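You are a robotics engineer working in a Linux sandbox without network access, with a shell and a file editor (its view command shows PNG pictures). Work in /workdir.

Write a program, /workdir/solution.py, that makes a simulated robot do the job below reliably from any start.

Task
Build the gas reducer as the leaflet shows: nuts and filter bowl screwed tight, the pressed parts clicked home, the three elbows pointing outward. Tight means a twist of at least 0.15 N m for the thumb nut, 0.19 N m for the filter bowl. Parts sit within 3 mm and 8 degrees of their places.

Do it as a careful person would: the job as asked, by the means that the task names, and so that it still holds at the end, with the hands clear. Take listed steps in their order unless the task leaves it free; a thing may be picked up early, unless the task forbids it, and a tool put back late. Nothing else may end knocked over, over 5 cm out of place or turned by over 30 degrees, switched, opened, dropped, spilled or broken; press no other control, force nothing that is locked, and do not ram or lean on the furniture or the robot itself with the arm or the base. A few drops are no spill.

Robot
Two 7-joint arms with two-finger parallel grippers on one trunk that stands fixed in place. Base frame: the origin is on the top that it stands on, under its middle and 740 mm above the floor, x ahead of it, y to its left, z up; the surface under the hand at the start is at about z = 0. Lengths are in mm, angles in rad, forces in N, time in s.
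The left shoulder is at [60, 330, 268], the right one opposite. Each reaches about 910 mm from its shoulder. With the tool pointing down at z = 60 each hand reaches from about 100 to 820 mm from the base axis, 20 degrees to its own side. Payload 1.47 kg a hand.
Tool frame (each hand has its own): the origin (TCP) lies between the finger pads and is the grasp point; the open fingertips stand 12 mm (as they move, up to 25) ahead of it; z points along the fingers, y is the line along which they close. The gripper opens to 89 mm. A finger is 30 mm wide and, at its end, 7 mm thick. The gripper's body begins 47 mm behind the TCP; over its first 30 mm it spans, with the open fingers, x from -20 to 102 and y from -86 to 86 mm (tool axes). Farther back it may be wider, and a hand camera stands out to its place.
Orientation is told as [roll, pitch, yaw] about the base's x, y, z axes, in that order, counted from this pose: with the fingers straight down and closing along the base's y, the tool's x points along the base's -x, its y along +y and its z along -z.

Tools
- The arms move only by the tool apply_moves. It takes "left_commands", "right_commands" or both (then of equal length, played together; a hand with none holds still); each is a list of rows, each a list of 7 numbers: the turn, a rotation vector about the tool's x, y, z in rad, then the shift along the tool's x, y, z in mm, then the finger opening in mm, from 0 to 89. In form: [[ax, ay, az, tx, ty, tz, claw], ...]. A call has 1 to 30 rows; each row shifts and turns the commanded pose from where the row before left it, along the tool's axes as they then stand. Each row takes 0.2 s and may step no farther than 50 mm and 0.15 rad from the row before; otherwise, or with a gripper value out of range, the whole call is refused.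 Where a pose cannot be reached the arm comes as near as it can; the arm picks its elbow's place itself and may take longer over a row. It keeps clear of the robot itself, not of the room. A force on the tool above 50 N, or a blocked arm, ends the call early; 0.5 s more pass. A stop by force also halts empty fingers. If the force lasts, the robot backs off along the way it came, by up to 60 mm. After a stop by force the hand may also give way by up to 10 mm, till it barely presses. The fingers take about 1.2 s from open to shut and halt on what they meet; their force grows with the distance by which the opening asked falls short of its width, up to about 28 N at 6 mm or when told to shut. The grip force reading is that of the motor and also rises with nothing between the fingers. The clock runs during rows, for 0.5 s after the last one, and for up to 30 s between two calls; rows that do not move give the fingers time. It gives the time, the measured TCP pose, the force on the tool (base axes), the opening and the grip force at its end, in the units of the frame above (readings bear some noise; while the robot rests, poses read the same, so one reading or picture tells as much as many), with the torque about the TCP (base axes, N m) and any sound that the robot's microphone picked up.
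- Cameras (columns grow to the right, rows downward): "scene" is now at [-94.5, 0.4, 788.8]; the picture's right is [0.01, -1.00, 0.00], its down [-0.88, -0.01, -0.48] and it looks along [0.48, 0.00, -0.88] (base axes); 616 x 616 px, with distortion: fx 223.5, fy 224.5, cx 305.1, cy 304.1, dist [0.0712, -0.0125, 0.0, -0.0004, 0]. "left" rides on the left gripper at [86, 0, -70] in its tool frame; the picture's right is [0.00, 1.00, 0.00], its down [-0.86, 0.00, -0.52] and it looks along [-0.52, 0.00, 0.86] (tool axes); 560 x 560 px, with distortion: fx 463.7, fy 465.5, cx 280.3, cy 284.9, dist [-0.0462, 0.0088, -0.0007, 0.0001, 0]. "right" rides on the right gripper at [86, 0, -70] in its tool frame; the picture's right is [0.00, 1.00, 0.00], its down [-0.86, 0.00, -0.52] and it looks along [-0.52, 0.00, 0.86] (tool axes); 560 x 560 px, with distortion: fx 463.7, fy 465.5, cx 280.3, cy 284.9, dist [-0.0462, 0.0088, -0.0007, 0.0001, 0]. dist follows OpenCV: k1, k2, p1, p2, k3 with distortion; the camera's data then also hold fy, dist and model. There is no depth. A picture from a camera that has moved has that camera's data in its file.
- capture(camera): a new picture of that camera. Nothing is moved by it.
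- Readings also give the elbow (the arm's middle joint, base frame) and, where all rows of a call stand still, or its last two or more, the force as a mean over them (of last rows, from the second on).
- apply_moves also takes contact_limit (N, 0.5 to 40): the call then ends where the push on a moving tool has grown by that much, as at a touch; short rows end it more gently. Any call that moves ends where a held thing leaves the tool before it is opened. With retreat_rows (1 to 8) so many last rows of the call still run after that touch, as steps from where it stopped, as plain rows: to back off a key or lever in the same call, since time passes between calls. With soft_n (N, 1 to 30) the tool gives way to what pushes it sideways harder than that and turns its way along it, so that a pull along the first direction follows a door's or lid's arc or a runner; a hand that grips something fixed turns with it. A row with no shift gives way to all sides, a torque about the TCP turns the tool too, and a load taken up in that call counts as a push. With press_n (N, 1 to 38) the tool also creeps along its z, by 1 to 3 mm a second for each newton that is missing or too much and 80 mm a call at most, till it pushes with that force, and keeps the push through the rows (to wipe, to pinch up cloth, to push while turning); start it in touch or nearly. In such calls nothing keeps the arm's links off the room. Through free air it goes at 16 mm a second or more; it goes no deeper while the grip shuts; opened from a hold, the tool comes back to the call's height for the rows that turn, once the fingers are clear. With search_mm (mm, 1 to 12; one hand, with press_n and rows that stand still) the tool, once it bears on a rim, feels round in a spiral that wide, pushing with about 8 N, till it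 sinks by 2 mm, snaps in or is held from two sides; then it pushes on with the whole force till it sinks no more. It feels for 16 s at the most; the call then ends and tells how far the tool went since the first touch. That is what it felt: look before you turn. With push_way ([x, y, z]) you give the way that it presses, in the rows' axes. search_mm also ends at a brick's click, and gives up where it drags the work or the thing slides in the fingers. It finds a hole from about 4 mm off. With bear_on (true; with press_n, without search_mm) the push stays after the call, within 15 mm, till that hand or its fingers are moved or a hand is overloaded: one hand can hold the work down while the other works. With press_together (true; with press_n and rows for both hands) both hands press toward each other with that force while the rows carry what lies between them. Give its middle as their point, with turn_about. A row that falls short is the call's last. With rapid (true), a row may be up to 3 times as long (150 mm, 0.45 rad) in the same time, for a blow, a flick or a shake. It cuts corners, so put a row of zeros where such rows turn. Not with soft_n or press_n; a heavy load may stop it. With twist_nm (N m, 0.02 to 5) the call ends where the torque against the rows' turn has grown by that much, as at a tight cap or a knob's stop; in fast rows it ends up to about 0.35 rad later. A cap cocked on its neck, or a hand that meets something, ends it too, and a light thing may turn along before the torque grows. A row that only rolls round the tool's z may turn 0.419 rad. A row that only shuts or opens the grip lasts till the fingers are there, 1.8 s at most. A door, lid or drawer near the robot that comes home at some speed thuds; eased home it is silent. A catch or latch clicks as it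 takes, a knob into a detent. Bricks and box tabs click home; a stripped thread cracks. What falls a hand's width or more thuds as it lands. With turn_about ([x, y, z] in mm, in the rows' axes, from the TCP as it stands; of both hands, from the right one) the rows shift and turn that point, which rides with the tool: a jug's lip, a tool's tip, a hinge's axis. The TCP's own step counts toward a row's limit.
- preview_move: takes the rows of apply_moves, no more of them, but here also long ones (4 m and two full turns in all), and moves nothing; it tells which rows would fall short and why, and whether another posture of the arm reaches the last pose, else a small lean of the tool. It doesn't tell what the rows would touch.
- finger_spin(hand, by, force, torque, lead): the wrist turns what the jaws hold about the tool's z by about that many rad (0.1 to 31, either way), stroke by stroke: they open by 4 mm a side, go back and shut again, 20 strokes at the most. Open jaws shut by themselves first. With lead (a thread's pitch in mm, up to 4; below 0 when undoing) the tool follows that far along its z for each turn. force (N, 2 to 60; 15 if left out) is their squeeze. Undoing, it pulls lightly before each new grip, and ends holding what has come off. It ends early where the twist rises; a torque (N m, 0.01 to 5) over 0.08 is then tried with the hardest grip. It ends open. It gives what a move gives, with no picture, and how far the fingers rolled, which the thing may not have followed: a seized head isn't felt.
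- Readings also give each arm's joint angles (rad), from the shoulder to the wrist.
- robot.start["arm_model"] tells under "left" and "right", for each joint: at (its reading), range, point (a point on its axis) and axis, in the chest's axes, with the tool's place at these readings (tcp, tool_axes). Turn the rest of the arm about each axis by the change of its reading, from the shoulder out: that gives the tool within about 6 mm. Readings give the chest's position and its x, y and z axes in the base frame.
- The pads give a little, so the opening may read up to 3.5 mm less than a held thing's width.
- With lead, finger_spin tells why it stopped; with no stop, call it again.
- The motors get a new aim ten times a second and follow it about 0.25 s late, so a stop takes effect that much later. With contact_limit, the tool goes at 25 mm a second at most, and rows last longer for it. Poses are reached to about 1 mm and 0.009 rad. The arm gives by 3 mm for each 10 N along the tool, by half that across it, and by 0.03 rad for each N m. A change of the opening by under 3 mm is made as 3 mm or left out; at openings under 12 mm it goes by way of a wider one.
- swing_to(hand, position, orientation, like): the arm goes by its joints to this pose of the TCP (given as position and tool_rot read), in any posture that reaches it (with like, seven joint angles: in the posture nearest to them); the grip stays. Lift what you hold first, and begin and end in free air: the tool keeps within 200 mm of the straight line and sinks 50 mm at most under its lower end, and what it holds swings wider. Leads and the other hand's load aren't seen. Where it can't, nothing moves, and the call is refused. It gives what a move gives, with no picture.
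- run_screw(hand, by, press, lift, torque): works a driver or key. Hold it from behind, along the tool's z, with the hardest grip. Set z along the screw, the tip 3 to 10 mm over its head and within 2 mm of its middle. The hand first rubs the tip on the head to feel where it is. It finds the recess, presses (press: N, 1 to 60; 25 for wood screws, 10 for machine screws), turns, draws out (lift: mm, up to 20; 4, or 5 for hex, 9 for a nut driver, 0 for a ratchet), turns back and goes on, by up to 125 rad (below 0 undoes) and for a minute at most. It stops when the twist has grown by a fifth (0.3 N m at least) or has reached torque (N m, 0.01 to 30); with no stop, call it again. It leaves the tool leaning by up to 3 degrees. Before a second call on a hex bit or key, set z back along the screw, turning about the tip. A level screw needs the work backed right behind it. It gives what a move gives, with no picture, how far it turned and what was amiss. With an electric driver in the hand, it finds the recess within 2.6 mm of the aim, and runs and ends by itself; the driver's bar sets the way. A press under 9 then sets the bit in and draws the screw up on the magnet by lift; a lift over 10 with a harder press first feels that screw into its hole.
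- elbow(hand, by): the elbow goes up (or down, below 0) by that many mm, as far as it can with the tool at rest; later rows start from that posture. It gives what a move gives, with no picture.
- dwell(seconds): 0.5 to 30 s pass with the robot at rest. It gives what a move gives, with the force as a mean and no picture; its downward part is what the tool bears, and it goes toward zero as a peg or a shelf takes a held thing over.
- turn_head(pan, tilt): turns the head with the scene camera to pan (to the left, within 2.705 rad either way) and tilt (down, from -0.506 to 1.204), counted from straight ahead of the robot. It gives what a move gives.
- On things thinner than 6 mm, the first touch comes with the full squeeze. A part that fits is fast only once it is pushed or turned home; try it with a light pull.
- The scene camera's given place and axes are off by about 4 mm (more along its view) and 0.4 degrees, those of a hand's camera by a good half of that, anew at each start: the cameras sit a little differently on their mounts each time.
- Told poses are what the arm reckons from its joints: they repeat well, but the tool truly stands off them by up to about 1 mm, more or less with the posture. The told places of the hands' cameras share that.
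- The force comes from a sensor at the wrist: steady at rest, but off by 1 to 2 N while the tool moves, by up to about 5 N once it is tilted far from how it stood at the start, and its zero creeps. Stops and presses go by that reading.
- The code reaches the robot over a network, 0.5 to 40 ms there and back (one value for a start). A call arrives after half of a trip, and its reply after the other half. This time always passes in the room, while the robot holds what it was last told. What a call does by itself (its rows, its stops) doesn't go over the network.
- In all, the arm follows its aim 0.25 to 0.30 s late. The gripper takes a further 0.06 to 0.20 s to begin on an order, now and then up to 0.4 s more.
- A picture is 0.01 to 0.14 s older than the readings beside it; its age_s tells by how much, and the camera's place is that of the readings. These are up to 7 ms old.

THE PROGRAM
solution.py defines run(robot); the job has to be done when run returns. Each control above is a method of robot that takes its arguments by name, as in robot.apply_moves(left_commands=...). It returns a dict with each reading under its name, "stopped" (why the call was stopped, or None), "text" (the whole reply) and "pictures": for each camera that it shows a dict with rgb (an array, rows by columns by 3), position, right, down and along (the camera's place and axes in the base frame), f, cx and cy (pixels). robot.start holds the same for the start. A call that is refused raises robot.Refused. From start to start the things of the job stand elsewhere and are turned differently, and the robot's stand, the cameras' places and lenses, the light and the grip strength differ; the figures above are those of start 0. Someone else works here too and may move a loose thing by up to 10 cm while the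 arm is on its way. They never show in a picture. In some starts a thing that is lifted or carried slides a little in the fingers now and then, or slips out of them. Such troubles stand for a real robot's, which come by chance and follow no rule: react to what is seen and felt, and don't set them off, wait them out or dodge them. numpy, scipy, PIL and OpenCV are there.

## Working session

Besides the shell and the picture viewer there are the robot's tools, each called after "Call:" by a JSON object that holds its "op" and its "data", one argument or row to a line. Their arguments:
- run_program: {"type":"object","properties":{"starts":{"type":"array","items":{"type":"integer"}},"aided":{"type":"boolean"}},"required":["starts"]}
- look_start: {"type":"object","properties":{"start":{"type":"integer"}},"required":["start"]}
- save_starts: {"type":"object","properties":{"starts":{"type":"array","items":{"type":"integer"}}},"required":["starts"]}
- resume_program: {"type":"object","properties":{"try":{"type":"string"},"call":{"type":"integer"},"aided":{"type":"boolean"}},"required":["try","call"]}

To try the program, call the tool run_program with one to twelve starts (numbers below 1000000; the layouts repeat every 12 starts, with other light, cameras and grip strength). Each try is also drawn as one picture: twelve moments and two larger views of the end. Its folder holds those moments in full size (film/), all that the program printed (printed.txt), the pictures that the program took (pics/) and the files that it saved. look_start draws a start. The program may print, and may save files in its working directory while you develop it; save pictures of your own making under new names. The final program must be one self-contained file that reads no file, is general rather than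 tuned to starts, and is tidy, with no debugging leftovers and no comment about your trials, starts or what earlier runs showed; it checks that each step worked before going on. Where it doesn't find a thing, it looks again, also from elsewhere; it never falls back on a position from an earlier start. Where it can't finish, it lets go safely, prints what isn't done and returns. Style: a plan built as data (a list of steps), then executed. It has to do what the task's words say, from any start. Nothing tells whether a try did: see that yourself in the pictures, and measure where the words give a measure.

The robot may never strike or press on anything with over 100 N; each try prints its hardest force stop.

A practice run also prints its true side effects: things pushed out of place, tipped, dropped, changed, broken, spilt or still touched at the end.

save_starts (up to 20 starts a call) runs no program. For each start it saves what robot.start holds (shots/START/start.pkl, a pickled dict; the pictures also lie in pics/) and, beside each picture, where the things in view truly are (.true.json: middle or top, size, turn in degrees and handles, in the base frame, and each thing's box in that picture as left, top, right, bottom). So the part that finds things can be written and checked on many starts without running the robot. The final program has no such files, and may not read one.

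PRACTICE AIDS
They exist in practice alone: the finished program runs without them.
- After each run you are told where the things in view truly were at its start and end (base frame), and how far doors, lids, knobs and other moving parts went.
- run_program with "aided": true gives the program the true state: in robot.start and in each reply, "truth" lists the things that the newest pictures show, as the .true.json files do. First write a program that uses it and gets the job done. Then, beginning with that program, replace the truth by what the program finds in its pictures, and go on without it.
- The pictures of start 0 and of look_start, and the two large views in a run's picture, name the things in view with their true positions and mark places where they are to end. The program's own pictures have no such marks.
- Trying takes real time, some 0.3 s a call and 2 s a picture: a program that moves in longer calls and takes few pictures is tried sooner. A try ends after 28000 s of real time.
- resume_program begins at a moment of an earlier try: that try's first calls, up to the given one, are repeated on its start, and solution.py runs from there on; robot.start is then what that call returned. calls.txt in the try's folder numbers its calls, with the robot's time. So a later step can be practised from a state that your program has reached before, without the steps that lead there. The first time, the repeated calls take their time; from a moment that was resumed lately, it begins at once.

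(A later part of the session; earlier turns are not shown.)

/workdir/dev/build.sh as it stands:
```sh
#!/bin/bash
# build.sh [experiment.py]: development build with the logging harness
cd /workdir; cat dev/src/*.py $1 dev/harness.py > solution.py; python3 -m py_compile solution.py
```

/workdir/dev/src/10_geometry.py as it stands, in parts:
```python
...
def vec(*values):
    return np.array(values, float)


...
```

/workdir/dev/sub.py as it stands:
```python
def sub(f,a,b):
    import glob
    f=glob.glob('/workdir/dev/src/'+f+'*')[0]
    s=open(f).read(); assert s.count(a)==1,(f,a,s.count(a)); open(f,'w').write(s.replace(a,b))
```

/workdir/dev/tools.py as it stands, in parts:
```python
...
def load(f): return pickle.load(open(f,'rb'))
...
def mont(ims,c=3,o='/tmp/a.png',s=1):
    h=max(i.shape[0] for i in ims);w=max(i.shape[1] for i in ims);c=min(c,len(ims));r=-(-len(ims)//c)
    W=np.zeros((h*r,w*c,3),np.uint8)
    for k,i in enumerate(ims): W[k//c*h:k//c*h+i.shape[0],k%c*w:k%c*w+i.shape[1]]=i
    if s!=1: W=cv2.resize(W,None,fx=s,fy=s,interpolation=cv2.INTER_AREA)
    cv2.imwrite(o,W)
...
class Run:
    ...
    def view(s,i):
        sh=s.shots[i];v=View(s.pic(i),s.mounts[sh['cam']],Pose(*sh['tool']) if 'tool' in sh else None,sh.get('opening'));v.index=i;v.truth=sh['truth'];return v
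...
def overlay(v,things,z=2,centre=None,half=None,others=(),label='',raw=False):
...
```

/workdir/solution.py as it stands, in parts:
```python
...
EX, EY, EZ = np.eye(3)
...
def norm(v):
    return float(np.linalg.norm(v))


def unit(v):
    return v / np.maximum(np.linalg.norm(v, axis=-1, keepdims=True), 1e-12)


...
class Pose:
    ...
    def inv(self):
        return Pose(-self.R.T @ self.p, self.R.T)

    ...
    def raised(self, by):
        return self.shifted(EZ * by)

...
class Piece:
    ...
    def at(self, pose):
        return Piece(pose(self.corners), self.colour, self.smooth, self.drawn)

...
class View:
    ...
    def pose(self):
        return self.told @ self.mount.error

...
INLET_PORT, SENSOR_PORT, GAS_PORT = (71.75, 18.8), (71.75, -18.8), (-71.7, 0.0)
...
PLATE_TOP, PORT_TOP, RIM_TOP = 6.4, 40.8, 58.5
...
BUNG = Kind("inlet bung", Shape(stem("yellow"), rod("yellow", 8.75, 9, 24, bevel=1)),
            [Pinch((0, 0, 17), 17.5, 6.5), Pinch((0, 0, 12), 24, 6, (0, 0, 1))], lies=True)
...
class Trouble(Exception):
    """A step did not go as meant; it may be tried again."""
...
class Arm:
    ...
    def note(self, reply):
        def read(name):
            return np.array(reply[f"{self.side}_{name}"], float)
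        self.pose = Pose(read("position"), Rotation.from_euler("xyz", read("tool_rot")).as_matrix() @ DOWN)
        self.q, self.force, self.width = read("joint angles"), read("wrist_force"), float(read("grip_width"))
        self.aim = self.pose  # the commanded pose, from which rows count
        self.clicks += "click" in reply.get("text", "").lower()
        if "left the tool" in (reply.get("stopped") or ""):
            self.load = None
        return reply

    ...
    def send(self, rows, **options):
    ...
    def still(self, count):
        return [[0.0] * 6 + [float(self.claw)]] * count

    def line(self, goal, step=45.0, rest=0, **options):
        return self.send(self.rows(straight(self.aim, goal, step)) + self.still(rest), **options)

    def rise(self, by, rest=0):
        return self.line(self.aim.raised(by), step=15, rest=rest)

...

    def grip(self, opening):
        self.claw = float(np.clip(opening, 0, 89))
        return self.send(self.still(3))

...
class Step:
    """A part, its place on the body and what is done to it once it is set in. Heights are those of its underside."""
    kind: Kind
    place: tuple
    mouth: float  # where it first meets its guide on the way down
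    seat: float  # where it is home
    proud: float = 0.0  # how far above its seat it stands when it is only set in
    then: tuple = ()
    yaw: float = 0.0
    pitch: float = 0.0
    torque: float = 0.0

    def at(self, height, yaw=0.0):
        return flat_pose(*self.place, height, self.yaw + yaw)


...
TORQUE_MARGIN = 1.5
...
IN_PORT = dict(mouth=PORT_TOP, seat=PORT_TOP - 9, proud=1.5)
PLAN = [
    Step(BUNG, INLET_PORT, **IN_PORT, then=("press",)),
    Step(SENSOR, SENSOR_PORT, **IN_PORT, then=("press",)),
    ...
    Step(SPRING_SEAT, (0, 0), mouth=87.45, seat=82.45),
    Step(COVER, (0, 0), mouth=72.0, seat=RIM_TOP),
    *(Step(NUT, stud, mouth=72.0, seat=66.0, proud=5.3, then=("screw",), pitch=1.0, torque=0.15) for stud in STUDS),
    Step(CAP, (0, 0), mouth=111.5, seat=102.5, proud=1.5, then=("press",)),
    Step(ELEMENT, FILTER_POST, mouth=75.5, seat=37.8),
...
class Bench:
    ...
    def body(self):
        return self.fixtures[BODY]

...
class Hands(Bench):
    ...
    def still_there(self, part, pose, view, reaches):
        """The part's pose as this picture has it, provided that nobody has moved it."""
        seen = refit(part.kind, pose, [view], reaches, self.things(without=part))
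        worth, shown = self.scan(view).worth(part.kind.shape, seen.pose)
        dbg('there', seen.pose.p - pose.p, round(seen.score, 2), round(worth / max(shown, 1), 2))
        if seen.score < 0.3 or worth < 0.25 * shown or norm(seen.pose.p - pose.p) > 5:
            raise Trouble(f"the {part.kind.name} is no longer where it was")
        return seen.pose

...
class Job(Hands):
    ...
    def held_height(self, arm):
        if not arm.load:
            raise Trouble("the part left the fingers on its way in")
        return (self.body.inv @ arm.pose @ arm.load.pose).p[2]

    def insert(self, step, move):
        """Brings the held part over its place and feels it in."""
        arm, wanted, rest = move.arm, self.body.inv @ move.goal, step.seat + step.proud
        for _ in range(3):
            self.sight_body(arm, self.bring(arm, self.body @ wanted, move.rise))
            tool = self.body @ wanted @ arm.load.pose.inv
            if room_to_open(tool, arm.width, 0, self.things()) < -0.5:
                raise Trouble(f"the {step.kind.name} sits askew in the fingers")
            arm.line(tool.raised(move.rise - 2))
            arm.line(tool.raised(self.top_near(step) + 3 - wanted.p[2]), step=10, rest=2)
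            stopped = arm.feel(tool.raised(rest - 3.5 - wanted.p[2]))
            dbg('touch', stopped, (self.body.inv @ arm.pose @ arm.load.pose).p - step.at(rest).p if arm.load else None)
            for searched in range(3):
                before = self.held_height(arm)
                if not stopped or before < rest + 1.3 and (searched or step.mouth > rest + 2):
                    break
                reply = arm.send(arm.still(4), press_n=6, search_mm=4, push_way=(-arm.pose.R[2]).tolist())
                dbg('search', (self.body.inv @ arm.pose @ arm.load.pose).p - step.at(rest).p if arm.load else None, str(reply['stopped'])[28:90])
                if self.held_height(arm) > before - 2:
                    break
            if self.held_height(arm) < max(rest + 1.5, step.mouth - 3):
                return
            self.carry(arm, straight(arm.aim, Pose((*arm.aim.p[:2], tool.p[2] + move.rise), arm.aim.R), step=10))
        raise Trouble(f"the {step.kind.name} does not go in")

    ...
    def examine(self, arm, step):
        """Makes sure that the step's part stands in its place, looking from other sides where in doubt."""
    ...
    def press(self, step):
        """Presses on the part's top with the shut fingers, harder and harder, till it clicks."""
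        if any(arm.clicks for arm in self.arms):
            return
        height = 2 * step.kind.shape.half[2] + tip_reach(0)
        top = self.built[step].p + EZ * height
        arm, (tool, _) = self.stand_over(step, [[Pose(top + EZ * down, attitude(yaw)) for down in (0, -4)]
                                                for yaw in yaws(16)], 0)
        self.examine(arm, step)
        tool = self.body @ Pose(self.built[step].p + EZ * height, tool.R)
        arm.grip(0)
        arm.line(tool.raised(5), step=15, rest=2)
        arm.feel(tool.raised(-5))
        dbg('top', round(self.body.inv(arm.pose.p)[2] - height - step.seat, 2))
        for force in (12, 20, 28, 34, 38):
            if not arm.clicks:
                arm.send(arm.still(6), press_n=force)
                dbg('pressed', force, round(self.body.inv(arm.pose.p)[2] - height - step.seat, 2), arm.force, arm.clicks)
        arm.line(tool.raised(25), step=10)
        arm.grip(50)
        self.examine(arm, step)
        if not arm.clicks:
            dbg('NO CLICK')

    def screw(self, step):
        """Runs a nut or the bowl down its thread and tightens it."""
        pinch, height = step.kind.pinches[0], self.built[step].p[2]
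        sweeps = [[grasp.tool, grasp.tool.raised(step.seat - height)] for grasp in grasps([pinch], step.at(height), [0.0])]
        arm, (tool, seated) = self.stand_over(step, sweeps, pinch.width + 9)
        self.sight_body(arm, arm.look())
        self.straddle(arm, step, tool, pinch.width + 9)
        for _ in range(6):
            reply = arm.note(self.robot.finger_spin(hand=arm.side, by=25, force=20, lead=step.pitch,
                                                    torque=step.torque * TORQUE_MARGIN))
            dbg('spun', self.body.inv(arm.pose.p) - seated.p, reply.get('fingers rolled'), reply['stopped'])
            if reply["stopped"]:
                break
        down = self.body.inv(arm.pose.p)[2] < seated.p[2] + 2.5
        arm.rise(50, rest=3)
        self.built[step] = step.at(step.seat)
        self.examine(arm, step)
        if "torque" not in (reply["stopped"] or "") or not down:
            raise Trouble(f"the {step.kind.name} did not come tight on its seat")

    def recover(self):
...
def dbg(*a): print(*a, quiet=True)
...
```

```bash
cd /workdir; ls -l --time-style=full-iso runs/013_start*/solution.py runs/013_start*/film.png | awk '{print $7,$9}'; grep finger_spin runs/013_start2/log.txt | sed -n 4,6p | cut -c1-420; python3 - <<'E'
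exec(open('/workdir/dev/sub.py').read())
sub('40',"""        self.clicks += "click" in reply.get("text", "").lower()
""","""        self.clicks += any(sound in reply["text"].partition("heard:")[2].partition("\\n")[0] for sound in ("snap", "click"))
""")
sub('40',"""    def grip(self, opening):
""","""    def push(self, force):
        \"\"\"Presses down. The arm gives outward under load, so the push is aimed a little toward its foot.\"\"\"
        way = unit(0.3 * unit((self.chain.foot - self.pose.p) * (1, 1, 0)) - EZ)
        return self.send(self.still(8), press_n=force, push_way=(way @ self.pose.R).tolist())

    def grip(self, opening):
""")
sub('45',"""    proud: float = 0.0  # how far above its seat it stands when it is only set in
""","""    proud: float = 0.0  # how far above its seat it stands when it is only set in
    snug: bool = False  # whether it has to be pushed even so far
""")
sub('45',"""    Step(BUNG, INLET_PORT, **IN_PORT, then=("press",)),""","""    Step(BUNG, INLET_PORT, mouth=PORT_TOP, seat=PORT_TOP - 9, proud=3.5, snug=True, then=("press",)),""")
sub('45',"mouth=72.0, seat=RIM_TOP)","mouth=72.0, seat=59.2)")
sub('45',"seat=66.0, proud=5.3","seat=65.5, proud=5.8")
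sub('45',"mouth=111.5, seat=102.5, proud=1.5","mouth=112.2, seat=103.7, proud=1.7")
sub('60',"if seen.score < 0.3 or worth < 0.25 * shown or norm(seen.pose.p - pose.p) > 5:","if seen.score < (0.3 if worth > 0.25 * shown else 0.55) or norm(seen.pose.p - pose.p) > 5:")
sub('70',"""                if self.held_height(arm) > before - 2:
                    break
""","""                if self.held_height(arm) > before - 2 or step.snug:
                    break
            for force in (12, 18, 24) if step.snug else ():
                if rest + 0.3 < self.held_height(arm) < step.mouth - 1.2:
                    arm.push(force)
                    dbg('pushed', force, (self.body.inv @ arm.pose @ arm.load.pose).p - step.at(rest).p if arm.load else None, arm.force)
""")
sub('70',"""        for force in (12, 20, 28, 34, 38):
            if not arm.clicks:
                arm.send(arm.still(6), press_n=force)
""","""        for force in (12, 18, 24, 29, 34, 38, 38):
            if not arm.clicks:
                arm.push(force)
""")
sub('70',"""        arm.line(tool.raised(25), step=10)
        arm.grip(50)
        self.examine(arm, step)
        if not arm.clicks:
            dbg('NO CLICK')
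""","""        if arm.clicks:
            arm.push(15)
        arm.line(tool.raised(25), step=10, rest=2)
        arm.grip(50)
        self.examine(arm, step)
        if not arm.clicks:
            raise Trouble(f"the {step.kind.name} did not click")
""")
sub('70',"""        for _ in range(6):
            reply = arm.note(self.robot.finger_spin(hand=arm.side, by=25, force=20, lead=step.pitch,
                                                    torque=step.torque * TORQUE_MARGIN))
            dbg('spun', self.body.inv(arm.pose.p) - seated.p, reply.get('fingers rolled'), reply['stopped'])
            if reply["stopped"]:
                break
        down = self.body.inv(arm.pose.p)[2] < seated.p[2] + 2.5
        arm.rise(50, rest=3)
        self.built[step] = step.at(step.seat)
        self.examine(arm, step)
        if "torque" not in (reply["stopped"] or "") or not down:
            raise Trouble(f"the {step.kind.name} did not come tight on its seat")
""","""        to_go, tight = height - step.seat, 0
        for _ in range(6):
            reply = arm.note(self.robot.finger_spin(hand=arm.side, by=25, force=20, lead=step.pitch,
                                                    torque=step.torque * TORQUE_MARGIN))
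            dbg('spun', self.body.inv(arm.pose.p) - seated.p, reply.get('fingers rolled'), reply['stopped'])
            to_go = max(0.0, to_go - step.pitch * reply["fingers rolled"] / (2 * np.pi))
            tight = tight + 1 if "torque" in (reply["stopped"] or "") else 0
            if tight == 2:
                break
            arm.line(self.body @ seated.raised(to_go), rest=2)
        arm.rise(50, rest=3)
        self.examine(arm, step)
        if tight < 2 or self.built[step].p[2] > step.seat + 2.2:
            raise Trouble(f"the {step.kind.name} did not come tight on its seat")
""")
E
dev/build.sh
```

```text
00:00:00.000000000 runs/013_start2/film.png
01:39:08.809777669 runs/013_start2/solution.py
00:00:00.000000000 runs/013_start4/film.png
01:39:08.641535759 runs/013_start4/solution.py
00:00:00.000000000 runs/013_start7/film.png
01:39:07.255456191 runs/013_start7/solution.py
420 t875.9 finger_spin {'hand':'left','by':25,'force':20,'lead':1.0,'torque':0.22499999999999998} -> [306.6,-38.4,96.0] [0.014,-0.007,-1.234] [-0.8,-0.1,0.3] [0.01,-0.13,-0.02] 28.8 0.0 q[-0.2,0.3,1.2,2.3,-0.4,0.8,-3.1] fingers rolled: 19.024 | strokes: 7
421 t936.4 finger_spin {'hand':'left','by':25,'force':20,'lead':1.0,'torque':0.22499999999999998} -> [307.9,-38.4,92.3] [0.002,-0.009,-1.246] [-0.7,-0.3,0.1] [0.05,-0.12,0.0] 28.3 0.0 q[-0.2,0.3,1.2,2.3,-0.5,0.8,-3.1] fingers rolled: 15.708 | strokes: 6
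422 t961.3 finger_spin {'hand':'left','by':25,'force':20,'lead':1.0,'torque':0.22499999999999998} -> [305.9,-38.3,90.9] [-0.001,-0.001,-0.157] [-0.4,-0.2,0.4] [0.04,-0.09,0.0] 28.8 0.0 q[-0.0,0.2,1.0,2.3,-0.3,0.7,-2.1] fingers rolled: 2.304 | strokes: 3 | stopped: the twist at the wrist rose to the torque asked for
```

```bash
cd /workdir; (nohup bash -c 'for i in $(seq 1 100); do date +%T; free -m | sed -n 2p; ps -eo rss,time,cmd --sort=-rss | grep -i python | grep -v grep | awk "{printf \"%d/%s \", \$1/1024, \$2}"; echo; sleep 120; done' > /tmp/mem.log 2>&1 &) ; echo started
```

```text
started
```

Call:
{"op": "run_program", "data": {
  "starts": [12,1,3,5,6,7,8,9,10,11],
  "aided": true
}}

```text
start 12: the program ran to its end; ended at 849 s after 419 calls; force stops 0; side effects: none; picture: runs/016_start12/film.png
truly, at the start (base frame, mm): valve pin middle [209.0, 298.0, 7.0], turned 27.0 degrees; valve lever middle [279.0, 156.0, 4.0], turned 0.0 degrees; diaphragm middle [293.0, 343.0, 11.0], turned -23.0 degrees; main spring middle [122.0, 28.0, 15.0], turned 141.0 degrees; spring seat middle [405.0, 202.0, 7.0], turned 21.0 degrees; reducer cover middle [482.0, 302.0, 27.0], turned 124.0 degrees; filter element middle [466.0, -63.0, 13.0], turned -42.0 degrees; ring magnet middle [277.0, 230.0, 5.0], turned -80.0 degrees; thumb nut middle [482.0, -165.0, 7.0], turned -111.0 degrees; thumb nut middle [194.0, -399.0, 7.0], turned 75.0 degrees; thumb nut middle [147.0, -79.0, 7.0], turned -150.0 degrees; thumb nut middle [363.0, -329.0, 7.0], turned 129.0 degrees; adjuster cap middle [427.0, -161.0, 7.0], turned -120.0 degrees; filter bowl middle [202.0, 18.0, 19.0], turned 166.0 degrees; water elbow middle [475.0, -340.0, 9.0],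 turned 113.0 degrees; water elbow middle [378.0, -392.0, 9.0], turned 137.0 degrees
truly, at the end (base frame, mm): valve pin middle [209.0, 298.0, 7.0], turned 27.0 degrees; valve lever middle [279.0, 156.0, 4.0], turned 0.0 degrees; diaphragm middle [293.0, 343.0, 11.0], turned -23.0 degrees; main spring middle [122.0, 28.0, 15.0], turned 141.0 degrees; spring seat middle [405.0, 202.0, 7.0], turned 21.0 degrees; reducer cover middle [482.0, 302.0, 27.0], turned 124.0 degrees; filter element middle [466.0, -63.0, 13.0], turned -42.0 degrees; ring magnet middle [277.0, 230.0, 5.0], turned -80.0 degrees; thumb nut middle [482.0, -165.0, 7.0], turned -111.0 degrees; thumb nut middle [194.0, -399.0, 7.0], turned 75.0 degrees; thumb nut middle [147.0, -79.0, 7.0], turned -150.0 degrees; thumb nut middle [363.0, -329.0, 7.0], turned 129.0 degrees; adjuster cap middle [427.0, -161.0, 7.0], turned -120.0 degrees; filter bowl middle [202.0, 18.0, 19.0], turned 166.0 degrees; water elbow middle [475.0, -340.0, 9.0], turned 113.0 degrees; water elbow middle [378.0, -392.0, 9.0], turned 137.0 degrees
inlet bung: the inlet bung does not show in its place
inlet bung: no inlet bung is to be seen
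inlet bung: no inlet bung is to be seen
inlet bung: no inlet bung is to be seen
inlet bung: no inlet bung is to be seen
Not done: inlet bung, temperature sensor, valve pin, valve lever, diaphragm, main spring, spring seat, cover, thumb nut, thumb nut, thumb nut, thumb nut, adjuster cap, filter element, ring magnet, filter bowl, gas elbow, water elbow, water elbow
real 1240s, in calls 657s, pictures 114

start 1: the program ran to its end; ended at 703 s after 316 calls; force stops 0; side effects: none; picture: runs/016_start1/film.png
truly, at the start (base frame, mm): valve pin middle [366.0, 371.0, 7.0], turned -64.0 degrees; valve lever middle [242.0, 648.0, 4.0], turned 41.0 degrees; diaphragm middle [392.0, 482.0, 11.0], turned 158.0 degrees; main spring middle [348.0, 571.0, 15.0], turned 10.0 degrees; spring seat middle [472.0, 268.0, 7.0], turned -164.0 degrees; reducer cover middle [257.0, 421.0, 27.0], turned -173.0 degrees; filter element middle [467.0, 200.0, 13.0], turned -158.0 degrees; ring magnet middle [469.0, 312.0, 5.0], turned -173.0 degrees; thumb nut middle [463.0, 42.0, 7.0], turned -22.0 degrees; thumb nut middle [478.0, -144.0, 7.0], turned -14.0 degrees; thumb nut middle [368.0, -21.0, 7.0], turned -154.0 degrees; adjuster cap middle [347.0, -214.0, 7.0], turned -1.0 degrees; filter bowl middle [446.0, 382.0, 19.0], turned 83.0 degrees; water elbow middle [153.0, 38.0, 9.0], turned 75.0 degrees; water elbow middle [359.0, -173.0, 9.0], turned -71.0 degrees; gas elbow middle [174.0, -197.0, 8.0], turned -6.0 degrees
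truly, at the end (base frame, mm): diaphragm middle [392.0, 482.0, 11.0], turned 158.0 degrees; main spring middle [348.0, 571.0, 15.0], turned 10.0 degrees; spring seat middle [472.0, 268.0, 7.0], turned -164.0 degrees; reducer cover middle [257.0, 421.0, 27.0], turned -173.0 degrees; filter element middle [467.0, 200.0, 13.0], turned -158.0 degrees; ring magnet middle [469.0, 312.0, 5.0], turned -173.0 degrees; thumb nut middle [89.0, 20.0, 7.0], turned -168.0 degrees; thumb nut middle [463.0, 42.0, 7.0], turned -22.0 degrees; thumb nut middle [478.0, -144.0, 7.0], turned -14.0 degrees; thumb nut middle [368.0, -21.0, 7.0], turned -154.0 degrees; adjuster cap middle [347.0, -214.0, 7.0], turned -1.0 degrees; filter bowl middle [446.0, 382.0, 19.0], turned 83.0 degrees; water elbow middle [153.0, 38.0, 9.0], turned 75.0 degrees; water elbow middle [359.0, -173.0, 9.0], turned -71.0 degrees; gas elbow middle [174.0, -197.0, 8.0], turned -6.0 degrees; temperature sensor middle [362.0, 43.0, 8.0], turned -31.0 degrees
inlet bung: the inlet bung does not show in its place
inlet bung: no inlet bung is to be seen
inlet bung: no inlet bung is to be seen
inlet bung: no inlet bung is to be seen
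inlet bung: no inlet bung is to be seen
Not done: inlet bung, temperature sensor, valve pin, valve lever, diaphragm, main spring, spring seat, cover, thumb nut, thumb nut, thumb nut, thumb nut, adjuster cap, filter element, ring magnet, filter bowl, gas elbow, water elbow, water elbow
real 1167s, in calls 549s, pictures 82

start 3: the program ran to its end; ended at 615 s after 329 calls; force stops 0; side effects: none; picture: runs/016_start3/film.png
truly, at the start (base frame, mm): valve pin middle [387.0, 286.0, 7.0], turned -27.0 degrees; valve lever middle [175.0, 300.0, 4.0], turned 175.0 degrees; diaphragm middle [220.0, 470.0, 11.0], turned 126.0 degrees; main spring middle [466.0, 154.0, 15.0], turned 151.0 degrees; spring seat middle [337.0, 313.0, 7.0], turned -76.0 degrees; reducer cover middle [358.0, 522.0, 27.0], turned -62.0 degrees; filter element middle [368.0, 387.0, 13.0], turned 39.0 degrees; ring magnet middle [435.0, 313.0, 5.0], turned -144.0 degrees; thumb nut middle [363.0, -229.0, 7.0], turned -166.0 degrees; thumb nut middle [368.0, -79.0, 7.0], turned 166.0 degrees; thumb nut middle [347.0, -312.0, 7.0], turned 166.0 degrees; thumb nut middle [372.0, -130.0, 7.0], turned -100.0 degrees; adjuster cap middle [477.0, 51.0, 7.0], turned 84.0 degrees; filter bowl middle [472.0, 421.0, 19.0], turned 179.0 degrees; water elbow middle [147.0, -139.0, 9.0], turned -121.0 degrees; water elbow middle [439.0, -77.0, 9.0], turned -119.0 degrees
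truly, at the end (base frame, mm): valve pin middle [387.0, 286.0, 7.0], turned -27.0 degrees; valve lever middle [175.0, 300.0, 4.0], turned 175.0 degrees; main spring middle [466.0, 154.0, 15.0], turned 151.0 degrees; spring seat middle [337.0, 313.0, 7.0], turned -76.0 degrees; reducer cover middle [358.0, 522.0, 27.0], turned -62.0 degrees; filter element middle [368.0, 387.0, 13.0], turned 39.0 degrees; ring magnet middle [435.0, 313.0, 5.0], turned -144.0 degrees; thumb nut middle [363.0, -229.0, 7.0], turned -166.0 degrees; thumb nut middle [368.0, -79.0, 7.0], turned 166.0 degrees; thumb nut middle [347.0, -312.0, 7.0], turned 166.0 degrees; thumb nut middle [372.0, -130.0, 7.0], turned -100.0 degrees; adjuster cap middle [477.0, 51.0, 7.0], turned 84.0 degrees; filter bowl middle [472.0, 421.0, 19.0], turned 179.0 degrees; water elbow middle [147.0, -139.0, 9.0], turned -121.0 degrees; water elbow middle [439.0, -77.0, 9.0], turned -119.0 degrees; gas elbow middle [160.0, 91.0, 8.0], turned 50.0 degrees
inlet bung: there is no way for the inlet bung to its place
inlet bung: the right arm fell short
inlet bung: the inlet bung does not show in its place
inlet bung: no inlet bung is to be seen
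inlet bung: no inlet bung is to be seen
Not done: inlet bung, temperature sensor, valve pin, valve lever, diaphragm, main spring, spring seat, cover, thumb nut, thumb nut, thumb nut, thumb nut, adjuster cap, filter element, ring magnet, filter bowl, gas elbow, water elbow, water elbow
real 973s, in calls 490s, pictures 79

start 5: the program ran to its end; ended at 451 s after 246 calls; force stops 0; side effects: none; picture: runs/016_start5/film.png
truly, at the start (base frame, mm): valve pin middle [381.0, 525.0, 7.0], turned -158.0 degrees; valve lever middle [145.0, 152.0, 4.0], turned 97.0 degrees; diaphragm middle [225.0, 335.0, 11.0], turned -92.0 degrees; main spring middle [227.0, 487.0, 15.0], turned -41.0 degrees; reducer cover middle [356.0, 420.0, 27.0], turned 167.0 degrees; filter element middle [413.0, 290.0, 13.0], turned -147.0 degrees; ring magnet middle [294.0, 280.0, 5.0], turned -150.0 degrees; thumb nut middle [513.0, -201.0, 7.0], turned 16.0 degrees; thumb nut middle [185.0, 72.0, 7.0], turned -101.0 degrees; thumb nut middle [435.0, -71.0, 7.0], turned -61.0 degrees; thumb nut middle [357.0, -295.0, 7.0], turned 59.0 degrees; adjuster cap middle [145.0, -164.0, 7.0], turned -155.0 degrees; filter bowl middle [475.0, 425.0, 19.0], turned -13.0 degrees; water elbow middle [136.0, -42.0, 9.0], turned -56.0 degrees; water elbow middle [439.0, -185.0, 9.0], turned 108.0 degrees; gas elbow middle [367.0, -199.0, 8.0], turned 159.0 degrees
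truly, at the end (base frame, mm): valve pin middle [381.0, 525.0, 7.0], turned -158.0 degrees; valve lever middle [145.0, 152.0, 4.0], turned 97.0 degrees; diaphragm middle [225.0, 335.0, 11.0], turned -92.0 degrees; reducer cover middle [356.0, 420.0, 27.0], turned 167.0 degrees; filter element middle [413.0, 290.0, 13.0], turned -147.0 degrees; ring magnet middle [294.0, 280.0, 5.0], turned -150.0 degrees; thumb nut middle [513.0, -201.0, 7.0], turned 16.0 degrees; thumb nut middle [185.0, 72.0, 7.0], turned -101.0 degrees; thumb nut middle [435.0, -71.0, 7.0], turned -61.0 degrees; thumb nut middle [357.0, -295.0, 7.0], turned 59.0 degrees; adjuster cap middle [145.0, -164.0, 7.0], turned -155.0 degrees; filter bowl middle [475.0, 425.0, 19.0], turned -13.0 degrees; water elbow middle [136.0, -42.0, 9.0], turned -56.0 degrees; water elbow middle [439.0, -185.0, 9.0], turned 108.0 degrees; gas elbow middle [367.0, -199.0, 8.0], turned 159.0 degrees; temperature sensor middle [130.0, -92.0, 8.0], turned -129.0 degrees
inlet bung: no grip was found for the inlet bung
inlet bung: the inlet bung does not show in its place
inlet bung: no inlet bung is to be seen
inlet bung: no inlet bung is to be seen
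inlet bung: no inlet bung is to be seen
Not done: inlet bung, temperature sensor, valve pin, valve lever, diaphragm, main spring, spring seat, cover, thumb nut, thumb nut, thumb nut, thumb nut, adjuster cap, filter element, ring magnet, filter bowl, gas elbow, water elbow, water elbow
real 780s, in calls 371s, pictures 57

start 6: the program ran to its end; ended at 1046 s after 561 calls; force stops 0; side effects: none; picture: runs/016_start6/film.png
truly, at the start (base frame, mm): valve lever middle [97.0, 220.0, 4.0], turned -69.0 degrees; diaphragm middle [142.0, 127.0, 11.0], turned 129.0 degrees; main spring middle [386.0, -187.0, 15.0], turned 12.0 degrees; spring seat middle [33.0, 189.0, 7.0], turned -140.0 degrees; reducer cover middle [328.0, 413.0, 27.0], turned -25.0 degrees; filter element middle [357.0, 218.0, 13.0], turned 23.0 degrees; ring magnet middle [522.0, 264.0, 5.0], turned -71.0 degrees; thumb nut middle [428.0, -229.0, 7.0], turned -84.0 degrees; thumb nut middle [521.0, -306.0, 7.0], turned 123.0 degrees; thumb nut middle [418.0, -286.0, 7.0], turned -175.0 degrees; thumb nut middle [134.0, -1.0, 7.0], turned -20.0 degrees; adjuster cap middle [519.0, -362.0, 7.0], turned -65.0 degrees; filter bowl middle [475.0, 117.0, 19.0], turned 113.0 degrees; water elbow middle [385.0, -364.0, 9.0], turned 23.0 degrees; water elbow middle [351.0, -292.0, 9.0], turned -139.0 degrees; temperature sensor middle [125.0, -89.0, 8.0], turned 155.0 degrees
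truly, at the end (base frame, mm): diaphragm middle [346.0, -1.0, 65.0], turned 138.0 degrees; main spring middle [346.0, -2.0, 73.0], turned 8.0 degrees; spring seat middle [33.0, 189.0, 7.0], turned -140.0 degrees; reducer cover middle [328.0, 413.0, 27.0], turned -25.0 degrees; filter element middle [357.0, 218.0, 13.0], turned 23.0 degrees; ring magnet middle [522.0, 264.0, 5.0], turned -71.0 degrees; thumb nut middle [428.0, -229.0, 7.0], turned -84.0 degrees; thumb nut middle [521.0, -306.0, 7.0], turned 123.0 degrees; thumb nut middle [418.0, -286.0, 7.0], turned -175.0 degrees; thumb nut middle [134.0, -1.0, 7.0], turned -20.0 degrees; adjuster cap middle [519.0, -362.0, 7.0], turned -65.0 degrees; filter bowl middle [475.0, 117.0, 19.0], turned 113.0 degrees; water elbow middle [385.0, -364.0, 9.0], turned 23.0 degrees; water elbow middle [351.0, -292.0, 9.0], turned -139.0 degrees; gas elbow middle [189.0, -399.0, 8.0], turned 4.0 degrees; temperature sensor middle [417.0, -17.0, 50.0], turned -118.0 degrees
temperature sensor: there is no way for the temperature sensor to its place
main spring: the main spring does not show in its place
main spring: no main spring is to be seen
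main spring: no main spring is to be seen
main spring: no main spring is to be seen
main spring: no main spring is to be seen
Not done: main spring, spring seat, cover, thumb nut, thumb nut, thumb nut, thumb nut, adjuster cap, filter element, ring magnet, filter bowl, gas elbow, water elbow, water elbow
real 1305s, in calls 880s, pictures 136

start 7: the program ran to its end; ended at 458 s after 201 calls; force stops 0; side effects: none; picture: runs/016_start7/film.png
truly, at the start (base frame, mm): valve pin middle [376.0, 339.0, 7.0], turned 37.0 degrees; valve lever middle [355.0, 282.0, 4.0], turned 11.0 degrees; diaphragm middle [293.0, 415.0, 11.0], turned 30.0 degrees; main spring middle [424.0, 549.0, 15.0], turned 50.0 degrees; spring seat middle [427.0, 310.0, 7.0], turned 3.0 degrees; reducer cover middle [545.0, 422.0, 27.0], turned -178.0 degrees; filter element middle [200.0, 89.0, 13.0], turned 81.0 degrees; ring magnet middle [152.0, 301.0, 5.0], turned -90.0 degrees; thumb nut middle [401.0, -268.0, 7.0], turned -23.0 degrees; thumb nut middle [481.0, 32.0, 7.0], turned 161.0 degrees; thumb nut middle [387.0, -109.0, 7.0], turned -127.0 degrees; thumb nut middle [372.0, -372.0, 7.0], turned -156.0 degrees; adjuster cap middle [260.0, -280.0, 7.0], turned -161.0 degrees; filter bowl middle [218.0, 234.0, 19.0], turned 52.0 degrees; water elbow middle [426.0, -165.0, 9.0], turned 50.0 degrees; water elbow middle [521.0, -208.0, 9.0], turned 51.0 degrees
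truly, at the end (base frame, mm): valve pin middle [376.0, 339.0, 7.0], turned 37.0 degrees; valve lever middle [355.0, 282.0, 4.0], turned 11.0 degrees; diaphragm middle [293.0, 415.0, 11.0], turned 30.0 degrees; main spring middle [424.0, 549.0, 15.0], turned 50.0 degrees; spring seat middle [427.0, 310.0, 7.0], turned 3.0 degrees; reducer cover middle [545.0, 422.0, 27.0], turned -178.0 degrees; filter element middle [200.0, 89.0, 13.0], turned 81.0 degrees; ring magnet middle [152.0, 301.0, 5.0], turned -90.0 degrees; thumb nut middle [401.0, -268.0, 7.0], turned -23.0 degrees; thumb nut middle [481.0, 32.0, 7.0], turned 161.0 degrees; thumb nut middle [387.0, -109.0, 7.0], turned -127.0 degrees; thumb nut middle [372.0, -372.0, 7.0], turned -156.0 degrees; adjuster cap middle [260.0, -280.0, 7.0], turned -161.0 degrees; filter bowl middle [218.0, 234.0, 19.0], turned 52.0 degrees; water elbow middle [426.0, -165.0, 9.0], turned 50.0 degrees; water elbow middle [521.0, -208.0, 9.0], turned 51.0 degrees
inlet bung: the inlet bung is no longer where it was
inlet bung: the inlet bung does not show in its place
inlet bung: the inlet bung cannot be gripped where it lies
inlet bung: no inlet bung is to be seen
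inlet bung: the inlet bung cannot be gripped where it lies
Not done: inlet bung, temperature sensor, valve pin, valve lever, diaphragm, main spring, spring seat, cover, thumb nut, thumb nut, thumb nut, thumb nut, adjuster cap, filter element, ring magnet, filter bowl, gas elbow, water elbow, water elbow
real 845s, in calls 353s, pictures 52

start 8: the program ran to its end; ended at 854 s after 391 calls; force stops 0; side effects: none; picture: runs/016_start8/film.png
truly, at the start (base frame, mm): valve pin middle [480.0, 212.0, 7.0], turned 0.0 degrees; spring seat middle [358.0, 420.0, 7.0], turned 88.0 degrees; reducer cover middle [418.0, 520.0, 27.0], turned -80.0 degrees; filter element middle [463.0, 291.0, 13.0], turned -76.0 degrees; ring magnet middle [399.0, 367.0, 5.0], turned -12.0 degrees; thumb nut middle [63.0, 164.0, 7.0], turned -51.0 degrees; thumb nut middle [361.0, -123.0, 7.0], turned -69.0 degrees; thumb nut middle [375.0, -78.0, 7.0], turned -91.0 degrees; thumb nut middle [360.0, 11.0, 7.0], turned 91.0 degrees; adjuster cap middle [408.0, -155.0, 7.0], turned 20.0 degrees; filter bowl middle [556.0, 485.0, 19.0], turned -88.0 degrees; water elbow middle [141.0, -77.0, 9.0], turned 87.0 degrees; water elbow middle [182.0, 198.0, 9.0], turned 174.0 degrees; gas elbow middle [482.0, -228.0, 8.0], turned -92.0 degrees; temperature sensor middle [125.0, 154.0, 8.0], turned 11.0 degrees; inlet bung middle [216.0, 124.0, 9.0], turned 121.0 degrees
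truly, at the end (base frame, mm): valve pin middle [480.0, 212.0, 7.0], turned 0.0 degrees; diaphragm middle [217.0, 479.0, 11.0], turned -118.0 degrees; spring seat middle [358.0, 420.0, 7.0], turned 88.0 degrees; reducer cover middle [418.0, 520.0, 27.0], turned -80.0 degrees; filter element middle [463.0, 291.0, 13.0], turned -76.0 degrees; ring magnet middle [399.0, 367.0, 5.0], turned -12.0 degrees; thumb nut middle [63.0, 164.0, 7.0], turned -51.0 degrees; thumb nut middle [361.0, -123.0, 7.0], turned -69.0 degrees; thumb nut middle [375.0, -78.0, 7.0], turned -91.0 degrees; thumb nut middle [360.0, 11.0, 7.0], turned 91.0 degrees; adjuster cap middle [408.0, -155.0, 7.0], turned 20.0 degrees; filter bowl middle [556.0, 485.0, 19.0], turned -88.0 degrees; water elbow middle [141.0, -77.0, 9.0], turned 87.0 degrees; water elbow middle [182.0, 198.0, 9.0], turned 174.0 degrees; gas elbow middle [482.0, -228.0, 8.0], turned -92.0 degrees; temperature sensor middle [125.0, 154.0, 8.0], turned 11.0 degrees
inlet bung: the inlet bung does not show in its place
inlet bung: no inlet bung is to be seen
inlet bung: no inlet bung is to be seen
inlet bung: no inlet bung is to be seen
inlet bung: no inlet bung is to be seen
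Not done: inlet bung, temperature sensor, valve pin, valve lever, diaphragm, main spring, spring seat, cover, thumb nut, thumb nut, thumb nut, thumb nut, adjuster cap, filter element, ring magnet, filter bowl, gas elbow, water elbow, water elbow
real 1291s, in calls 640s, pictures 115

start 9: the program ran to its end; ended at 258 s after 100 calls; force stops 0; side effects: none; picture: runs/016_start9/film.png
truly, at the start (base frame, mm): valve pin middle [344.0, 345.0, 7.0], turned 179.0 degrees; valve lever middle [387.0, 261.0, 4.0], turned -89.0 degrees; main spring middle [147.0, 108.0, 15.0], turned 16.0 degrees; spring seat middle [191.0, 257.0, 7.0], turned 176.0 degrees; reducer cover middle [450.0, 483.0, 27.0], turned 87.0 degrees; filter element middle [269.0, 301.0, 13.0], turned -74.0 degrees; ring magnet middle [211.0, 157.0, 5.0], turned 125.0 degrees; thumb nut middle [475.0, 98.0, 7.0], turned 177.0 degrees; thumb nut middle [511.0, -314.0, 7.0], turned -95.0 degrees; thumb nut middle [360.0, -109.0, 7.0], turned -96.0 degrees; thumb nut middle [28.0, -134.0, 7.0], turned 58.0 degrees; adjuster cap middle [149.0, 6.0, 7.0], turned 122.0 degrees; filter bowl middle [471.0, -2.0, 19.0], turned 146.0 degrees; water elbow middle [453.0, -87.0, 9.0], turned 10.0 degrees; water elbow middle [327.0, -24.0, 12.0], turned 80.0 degrees; gas elbow middle [193.0, -317.0, 8.0], turned 25.0 degrees
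truly, at the end (base frame, mm): valve pin middle [344.0, 345.0, 7.0], turned 179.0 degrees; valve lever middle [387.0, 261.0, 4.0], turned -89.0 degrees; diaphragm middle [182.0, 464.0, 11.0], turned 33.0 degrees; main spring middle [147.0, 108.0, 15.0], turned 16.0 degrees; spring seat middle [191.0, 257.0, 7.0], turned 176.0 degrees; reducer cover middle [450.0, 483.0, 27.0], turned 87.0 degrees; filter element middle [269.0, 301.0, 13.0], turned -74.0 degrees; ring magnet middle [211.0, 157.0, 5.0], turned 125.0 degrees; thumb nut middle [475.0, 98.0, 7.0], turned 177.0 degrees; thumb nut middle [511.0, -314.0, 7.0], turned -95.0 degrees; thumb nut middle [360.0, -109.0, 7.0], turned -96.0 degrees; thumb nut middle [28.0, -134.0, 7.0], turned 58.0 degrees; adjuster cap middle [149.0, 6.0, 7.0], turned 122.0 degrees; filter bowl middle [471.0, -2.0, 19.0], turned 146.0 degrees; water elbow middle [453.0, -87.0, 9.0], turned 10.0 degrees; water elbow middle [327.0, -24.0, 12.0], turned 80.0 degrees
inlet bung: the inlet bung cannot be gripped where it lies
inlet bung: the inlet bung cannot be gripped where it lies
inlet bung: the inlet bung cannot be gripped where it lies
inlet bung: the inlet bung cannot be gripped where it lies
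inlet bung: the inlet bung cannot be gripped where it lies
Not done: inlet bung, temperature sensor, valve pin, valve lever, diaphragm, main spring, spring seat, cover, thumb nut, thumb nut, thumb nut, thumb nut, adjuster cap, filter element, ring magnet, filter bowl, gas elbow, water elbow, water elbow
real 453s, in calls 186s, pictures 27

start 10: the program ran to its end; ended at 570 s after 269 calls; force stops 0; side effects: none; picture: runs/016_start10/film.png
truly, at the start (base frame, mm): valve pin middle [294.0, 261.0, 7.0], turned -162.0 degrees; valve lever middle [236.0, 369.0, 4.0], turned -12.0 degrees; diaphragm middle [137.0, -4.0, 11.0], turned 91.0 degrees; main spring middle [467.0, -47.0, 15.0], turned 76.0 degrees; spring seat middle [397.0, 267.0, 7.0], turned 27.0 degrees; reducer cover middle [149.0, 137.0, 27.0], turned -139.0 degrees; filter element middle [369.0, 130.0, 13.0], turned 31.0 degrees; ring magnet middle [349.0, 244.0, 5.0], turned -78.0 degrees; thumb nut middle [197.0, -120.0, 7.0], turned 34.0 degrees; thumb nut middle [442.0, -248.0, 7.0], turned 167.0 degrees; thumb nut middle [420.0, -313.0, 7.0], turned -122.0 degrees; thumb nut middle [146.0, -194.0, 7.0], turned -107.0 degrees; adjuster cap middle [234.0, -465.0, 7.0], turned 46.0 degrees; filter bowl middle [533.0, 179.0, 19.0], turned 126.0 degrees; water elbow middle [206.0, -400.0, 9.0], turned -173.0 degrees; water elbow middle [356.0, -537.0, 9.0], turned -90.0 degrees
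truly, at the end (base frame, mm): valve lever middle [236.0, 369.0, 4.0], turned -12.0 degrees; diaphragm middle [137.0, -4.0, 11.0], turned 91.0 degrees; main spring middle [467.0, -47.0, 15.0], turned 76.0 degrees; spring seat middle [397.0, 267.0, 7.0], turned 27.0 degrees; reducer cover middle [149.0, 137.0, 27.0], turned -139.0 degrees; filter element middle [369.0, 130.0, 13.0], turned 31.0 degrees; ring magnet middle [349.0, 244.0, 5.0], turned -78.0 degrees; thumb nut middle [197.0, -120.0, 7.0], turned 34.0 degrees; thumb nut middle [442.0, -248.0, 7.0], turned 167.0 degrees; thumb nut middle [420.0, -313.0, 7.0], turned -122.0 degrees; thumb nut middle [146.0, -194.0, 7.0], turned -107.0 degrees; adjuster cap middle [234.0, -465.0, 7.0], turned 46.0 degrees; filter bowl middle [533.0, 179.0, 19.0], turned 126.0 degrees; water elbow middle [206.0, -400.0, 9.0], turned -173.0 degrees; water elbow middle [356.0, -537.0, 9.0], turned -90.0 degrees; gas elbow middle [391.0, -221.0, 8.0], turned 9.0 degrees
inlet bung: the inlet bung does not show in its place
inlet bung: no inlet bung is to be seen
inlet bung: the inlet bung cannot be gripped where it lies
inlet bung: no inlet bung is to be seen
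inlet bung: no inlet bung is to be seen
Not done: inlet bung, temperature sensor, valve pin, valve lever, diaphragm, main spring, spring seat, cover, thumb nut, thumb nut, thumb nut, thumb nut, adjuster cap, filter element, ring magnet, filter bowl, gas elbow, water elbow, water elbow
real 969s, in calls 443s, pictures 77

start 11: the program ran to its end; ended at 696 s after 342 calls; force stops 0; side effects: none; picture: runs/016_start11/film.png
truly, at the start (base frame, mm): valve pin middle [499.0, 345.0, 7.0], turned 5.0 degrees; valve lever middle [263.0, 364.0, 4.0], turned -142.0 degrees; diaphragm middle [133.0, 195.0, 11.0], turned -33.0 degrees; main spring middle [395.0, 504.0, 15.0], turned -141.0 degrees; spring seat middle [489.0, 172.0, 7.0], turned -6.0 degrees; reducer cover middle [374.0, 364.0, 27.0], turned -93.0 degrees; filter element middle [239.0, 25.0, 13.0], turned 7.0 degrees; thumb nut middle [417.0, -344.0, 7.0], turned 42.0 degrees; thumb nut middle [453.0, 117.0, 7.0], turned 104.0 degrees; thumb nut middle [106.0, -123.0, 7.0], turned 74.0 degrees; thumb nut middle [169.0, -84.0, 7.0], turned -8.0 degrees; adjuster cap middle [155.0, 55.0, 7.0], turned -20.0 degrees; filter bowl middle [333.0, 271.0, 19.0], turned 14.0 degrees; water elbow middle [200.0, -364.0, 9.0], turned -130.0 degrees; water elbow middle [401.0, -154.0, 9.0], turned 120.0 degrees; gas elbow middle [81.0, -53.0, 8.0], turned 64.0 degrees
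truly, at the end (base frame, mm): valve pin middle [499.0, 345.0, 7.0], turned 5.0 degrees; valve lever middle [263.0, 364.0, 4.0], turned -142.0 degrees; diaphragm middle [133.0, 195.0, 11.0], turned -33.0 degrees; spring seat middle [489.0, 172.0, 7.0], turned -6.0 degrees; reducer cover middle [374.0, 364.0, 27.0], turned -93.0 degrees; filter element middle [239.0, 25.0, 13.0], turned 7.0 degrees; thumb nut middle [417.0, -344.0, 7.0], turned 42.0 degrees; thumb nut middle [453.0, 117.0, 7.0], turned 104.0 degrees; thumb nut middle [106.0, -123.0, 7.0], turned 74.0 degrees; thumb nut middle [169.0, -84.0, 7.0], turned -8.0 degrees; adjuster cap middle [155.0, 55.0, 7.0], turned -20.0 degrees; filter bowl middle [333.0, 271.0, 19.0], turned 14.0 degrees; water elbow middle [200.0, -364.0, 9.0], turned -130.0 degrees; water elbow middle [401.0, -154.0, 9.0], turned 120.0 degrees; gas elbow middle [81.0, -53.0, 8.0], turned 64.0 degrees; temperature sensor middle [126.0, -179.0, 8.0], turned 94.0 degrees
inlet bung: the inlet bung does not show in its place
inlet bung: no inlet bung is to be seen
inlet bung: no inlet bung is to be seen
inlet bung: no inlet bung is to be seen
inlet bung: no inlet bung is to be seen
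Not done: inlet bung, temperature sensor, valve pin, valve lever, diaphragm, main spring, spring seat, cover, thumb nut, thumb nut, thumb nut, thumb nut, adjuster cap, filter element, ring magnet, filter bowl, gas elbow, water elbow, water elbow
real 1071s, in calls 544s, pictures 95
```

```bash
cd /workdir; sed -n '13,15p;25,27p' /tmp/mem.log; pkill -f 'seq 1 100'; for s in 12 1 3 5 6 7 8 10 11; do echo "-- $s"; grep '^##' runs/016_start$s/log.txt | grep -E '^## (touch|search|pushed|measure|top|pressed)' | head -9 | cut -c4-75 | tr -s ' ' | tr '\n' ';'; echo; done
```

```text
04:06:44
Mem:            3984        2863         939          13         406        1121
373/00:01:22 349/00:01:08 337/00:01:10 323/00:01:02 305/00:01:17 294/00:01:47 282/00:01:28 269/00:00:57 242/00:00:41 206/00:01:05 15/00:00:39 15/00:00:01 15/00:00:01 15/00:00:01 15/00:00:00 15/00:00:01 15/00:00:01 15/00:00:00 15/00:00:00 15/00:00:00 15/00:00:01 4/00:00:00 4/00:00:00 4/00:00:00 4/00:00:00 4/00:00:00 4/00:00:00 4/00:00:00 4/00:00:00 4/00:00:00 4/00:00:00 3/00:00:00 3/00:00:00 3/00:00:00 3/00:00:00 3/00:00:00 3/00:00:00 3/00:00:00 3/00:00:00 3/00:00:00 3/00:00:00 
04:14:45
Mem:            3984        2562        1252          13         396        1422
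401/00:03:04 388/00:02:43 378/00:02:52 378/00:02:43 373/00:03:03 339/00:03:10 280/00:01:44 15/00:00:40 15/00:00:01 15/00:00:01 15/00:00:02 15/00:00:01 15/00:00:01 15/00:00:01 15/00:00:02 4/00:00:00 4/00:00:00 4/00:00:00 4/00:00:00 4/00:00:00 4/00:00:00 4/00:00:00 3/00:00:00 3/00:00:00 3/00:00:00 3/00:00:00 3/00:00:00 3/00:00:00 3/00:00:00 
-- 12
touch True [0.22 0.75 3.95];search [0.47 0.6 1.87] ): it sank and bears again, or is held from two ;pushed 12 [0.48 0.61 1.79] [-0.8 -1.7 13.9];pushed 18 [0.36 1. 0.54] [-0.8 -1.5 19. ];pushed 24 [ 0.39 0.91 -0.33] [-1.2 -1.6 25.6];measure [-0.03 -0.05 4.46] [-0.05 -0.08] yaw 151.4 0.49 368;measure [0. 0. 7.22] [0.1 0.05] yaw 151.4 0.3 396;measure [-0.1 -0.02 8.3 ] [-0.14 0. ] yaw 151.4 0.39 325;measure [-0.06 0.01 -0.19] [-0.03 -0.01] yaw 151.4 0.34 299;
-- 1
touch True [-0.15 -0.04 4.33];search [-0.39 -0.77 1.24] ;pushed 12 [-0.36 -0.56 0.42] [-0.3 -6. 14. ];pushed 18 [-0.27 -0.59 0.17] [-1.4 -7.2 20.6];measure [ 0.03 -0.01 3.95] [-0.1 0.04] yaw 100.8 0.42 366;measure [-0.04 -0.04 7.79] [-0.06 0.01] yaw 100.8 0.37 307;measure [ 0.06 -0.07 0.3 ] [-0.02 -0.06] yaw 100.8 0.45 299;
-- 3
touch True [0.07 0.4 4.2 ];search [0.13 0.58 1.75] ): it sank and bears again, or is held from two ;pushed 12 [0.15 0.54 1.76] [-2.3 -2.1 13.3];pushed 18 [0.22 0.63 1.75] [-3.3 -1.9 20.1];pushed 24 [0.23 0.56 1.77] [-4.4 -1.9 26.8];measure [-0.08 -0.01 0.57] [-0.09 -0.01] yaw 108.4 0.33 357;measure [ 0.04 -0.03 7.1 ] [ 0.06 -0.06] yaw 108.4 0.31 332;measure [-0. 0.02 7.38] [-0.04 0. ] yaw 108.4 0.18 331;
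-- 5
touch True [-0.23 0.11 4.69];search [-0.48 1.09 2.78] ;pushed 12 [-0.51 1.16 2.4 ] [ 1.8 -6.8 10.5];pushed 18 [-0.72 1.88 0.9 ] [ 2.2 -6.5 16.9];pushed 24 [-0.68 1.86 0.86] [ 1.5 -5.1 24.2];measure [ 0.01 -0.04 1.01] [ 0.01 -0.02] yaw 101.2 0.29 394;measure [-0.01 -0.01 7.57] [ 0. -0.01] yaw 101.2 0.25 334;measure [0.03 0.02 2.74] [-0.04 -0.03] yaw 101.2 0.22 313;
-- 6
touch True [0.77 0.25 4.71];search [0.49 0.37 3.45] ): it sank and bears again, or is held from two ;pushed 12 [0.56 0.23 2.93] [ 0.4 -1. 12.7];pushed 18 [0.5 0.39 1.49] [ 0.4 -0.7 18.7];pushed 24 [ 0.37 -0.01 0.75] [ 0.1 -1. 26.8];measure [-0.12 -0.2 5.41] [-0.08 0.02] yaw 150.1 0.47 391;measure [ 0.02 -0.1 4.17] [-0.05 -0.1 ] yaw 150.1 0.27 379;measure [-0.07 -0.05 8.81] [-0.02 -0.09] yaw 150.1 0.53 330;measure [-0.1 0.12 0.96] [-0.1 0.04] yaw 150.1 0.47 305;
-- 7
touch True [-0.47 0.61 5.05];search [ 0.02 -1.05 2.17] ;pushed 12 [ 0.02 -1.14 1.88] [ 3.1 5.9 11.9];pushed 18 [ 0.29 -1.18 1.34] [ 2.6 7.2 20.6];pushed 24 [ 0.24 -1.17 1.16] [ 3.4 6.9 24.7];measure [ 0.02 -0.01 2.04] [-0.04 -0.01] yaw 105.7 0.25 354;measure [ 0.02 -0.01 4.69] [ 0.04 -0.04] yaw 105.7 0.23 307;measure [-0.01 0.01 4.84] [-0.02 -0.01] yaw 105.7 0.16 307;
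-- 8
touch True [-0.02 0.49 5. ];search [0.02 0.02 1.27] ): it sank and bears again, or is held from two ;pushed 12 [ 0.01 -0.01 1.08] [-1.3 -3.6 13.3];pushed 18 [-0.18 -0.09 0.97] [-2.1 -4.4 20.7];pushed 24 [-0.16 -0.12 0.9 ] [-1.3 -2.8 25.8];measure [-0. 0. 2.73] [0.01 0.02] yaw 107.9 0.35 353;measure [ 0.03 0.01 -0.35] [0.15 0. ] yaw 107.9 0.33 296;measure [ 0.01 -0.02 -0.18] [-0.03 -0.04] yaw 107.9 0.24 299;
-- 10
touch True [-0.68 -0.92 5.57];search [0.5 3.53 2.15] ;pushed 12 [0.39 3.52 2.05] [-4.4 -2.7 14.2];pushed 18 [0.1 3.78 1.45] [-4.2 -3. 21.8];pushed 24 [ 0.14 4.29 -3.65] [-1.7 0.1 22.2];measure [ 0.06 -0.01 0.47] [ 0.1 -0.03] yaw -98.2 0.49 346;measure [-0.03 0.06 -1.35] [-0. 0.08] yaw -98.2 0.22 303;measure [0.05 0.02 3.35] [0.05 0.01] yaw -98.2 0.26 309;measure [-0.01 0.01 2.62] [0.01 0. ] yaw -98.2 0.24 307;
-- 11
touch True [0.8 0.02 4.6 ];search [ 0.89 -0.13 2.82] ;pushed 12 [ 0.89 -0.02 2.69] [ 2.6 -3.8 12.7];pushed 18 [0.93 0.05 1.37] [ 2.1 -4.7 19.2];pushed 24 [0.93 0.03 1.31] [ 1.9 -4.9 25.7];measure [0.03 0.01 4.73] [0.07 0.07] yaw 138.8 0.33 393;measure [-0.01 0.02 4.91] [-0.02 0.05] yaw 138.8 0.32 306;measure [-0.01 -0.01 -0.33] [-0. -0.06] yaw 138.8 0.24 301;
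```

```bash
cd /workdir; cat > /tmp/t.py <<'E'
exec(open('/workdir/dev/tools.py').read())
import re
ims=[]
for s in (12,1,3,5,7,8,10,11):
    r=Run(16,s)
    y=float(re.search(r'calibrate left \[\s*\S+\s+(\S+)',open(r.dir+'/log.txt').read()).group(1))
    i=[k for k,sh in enumerate(r.shots) if sh.get('by')=='examine'][0]
    for k in (i,i+1): ims.append(overlay(r.view(k),[],3,vec(417,y+19,48),55,raw=True,label=f'{s} #{k}'))
mont(ims,4)
E
python3 /tmp/t.py
```

```text
(no output)
```

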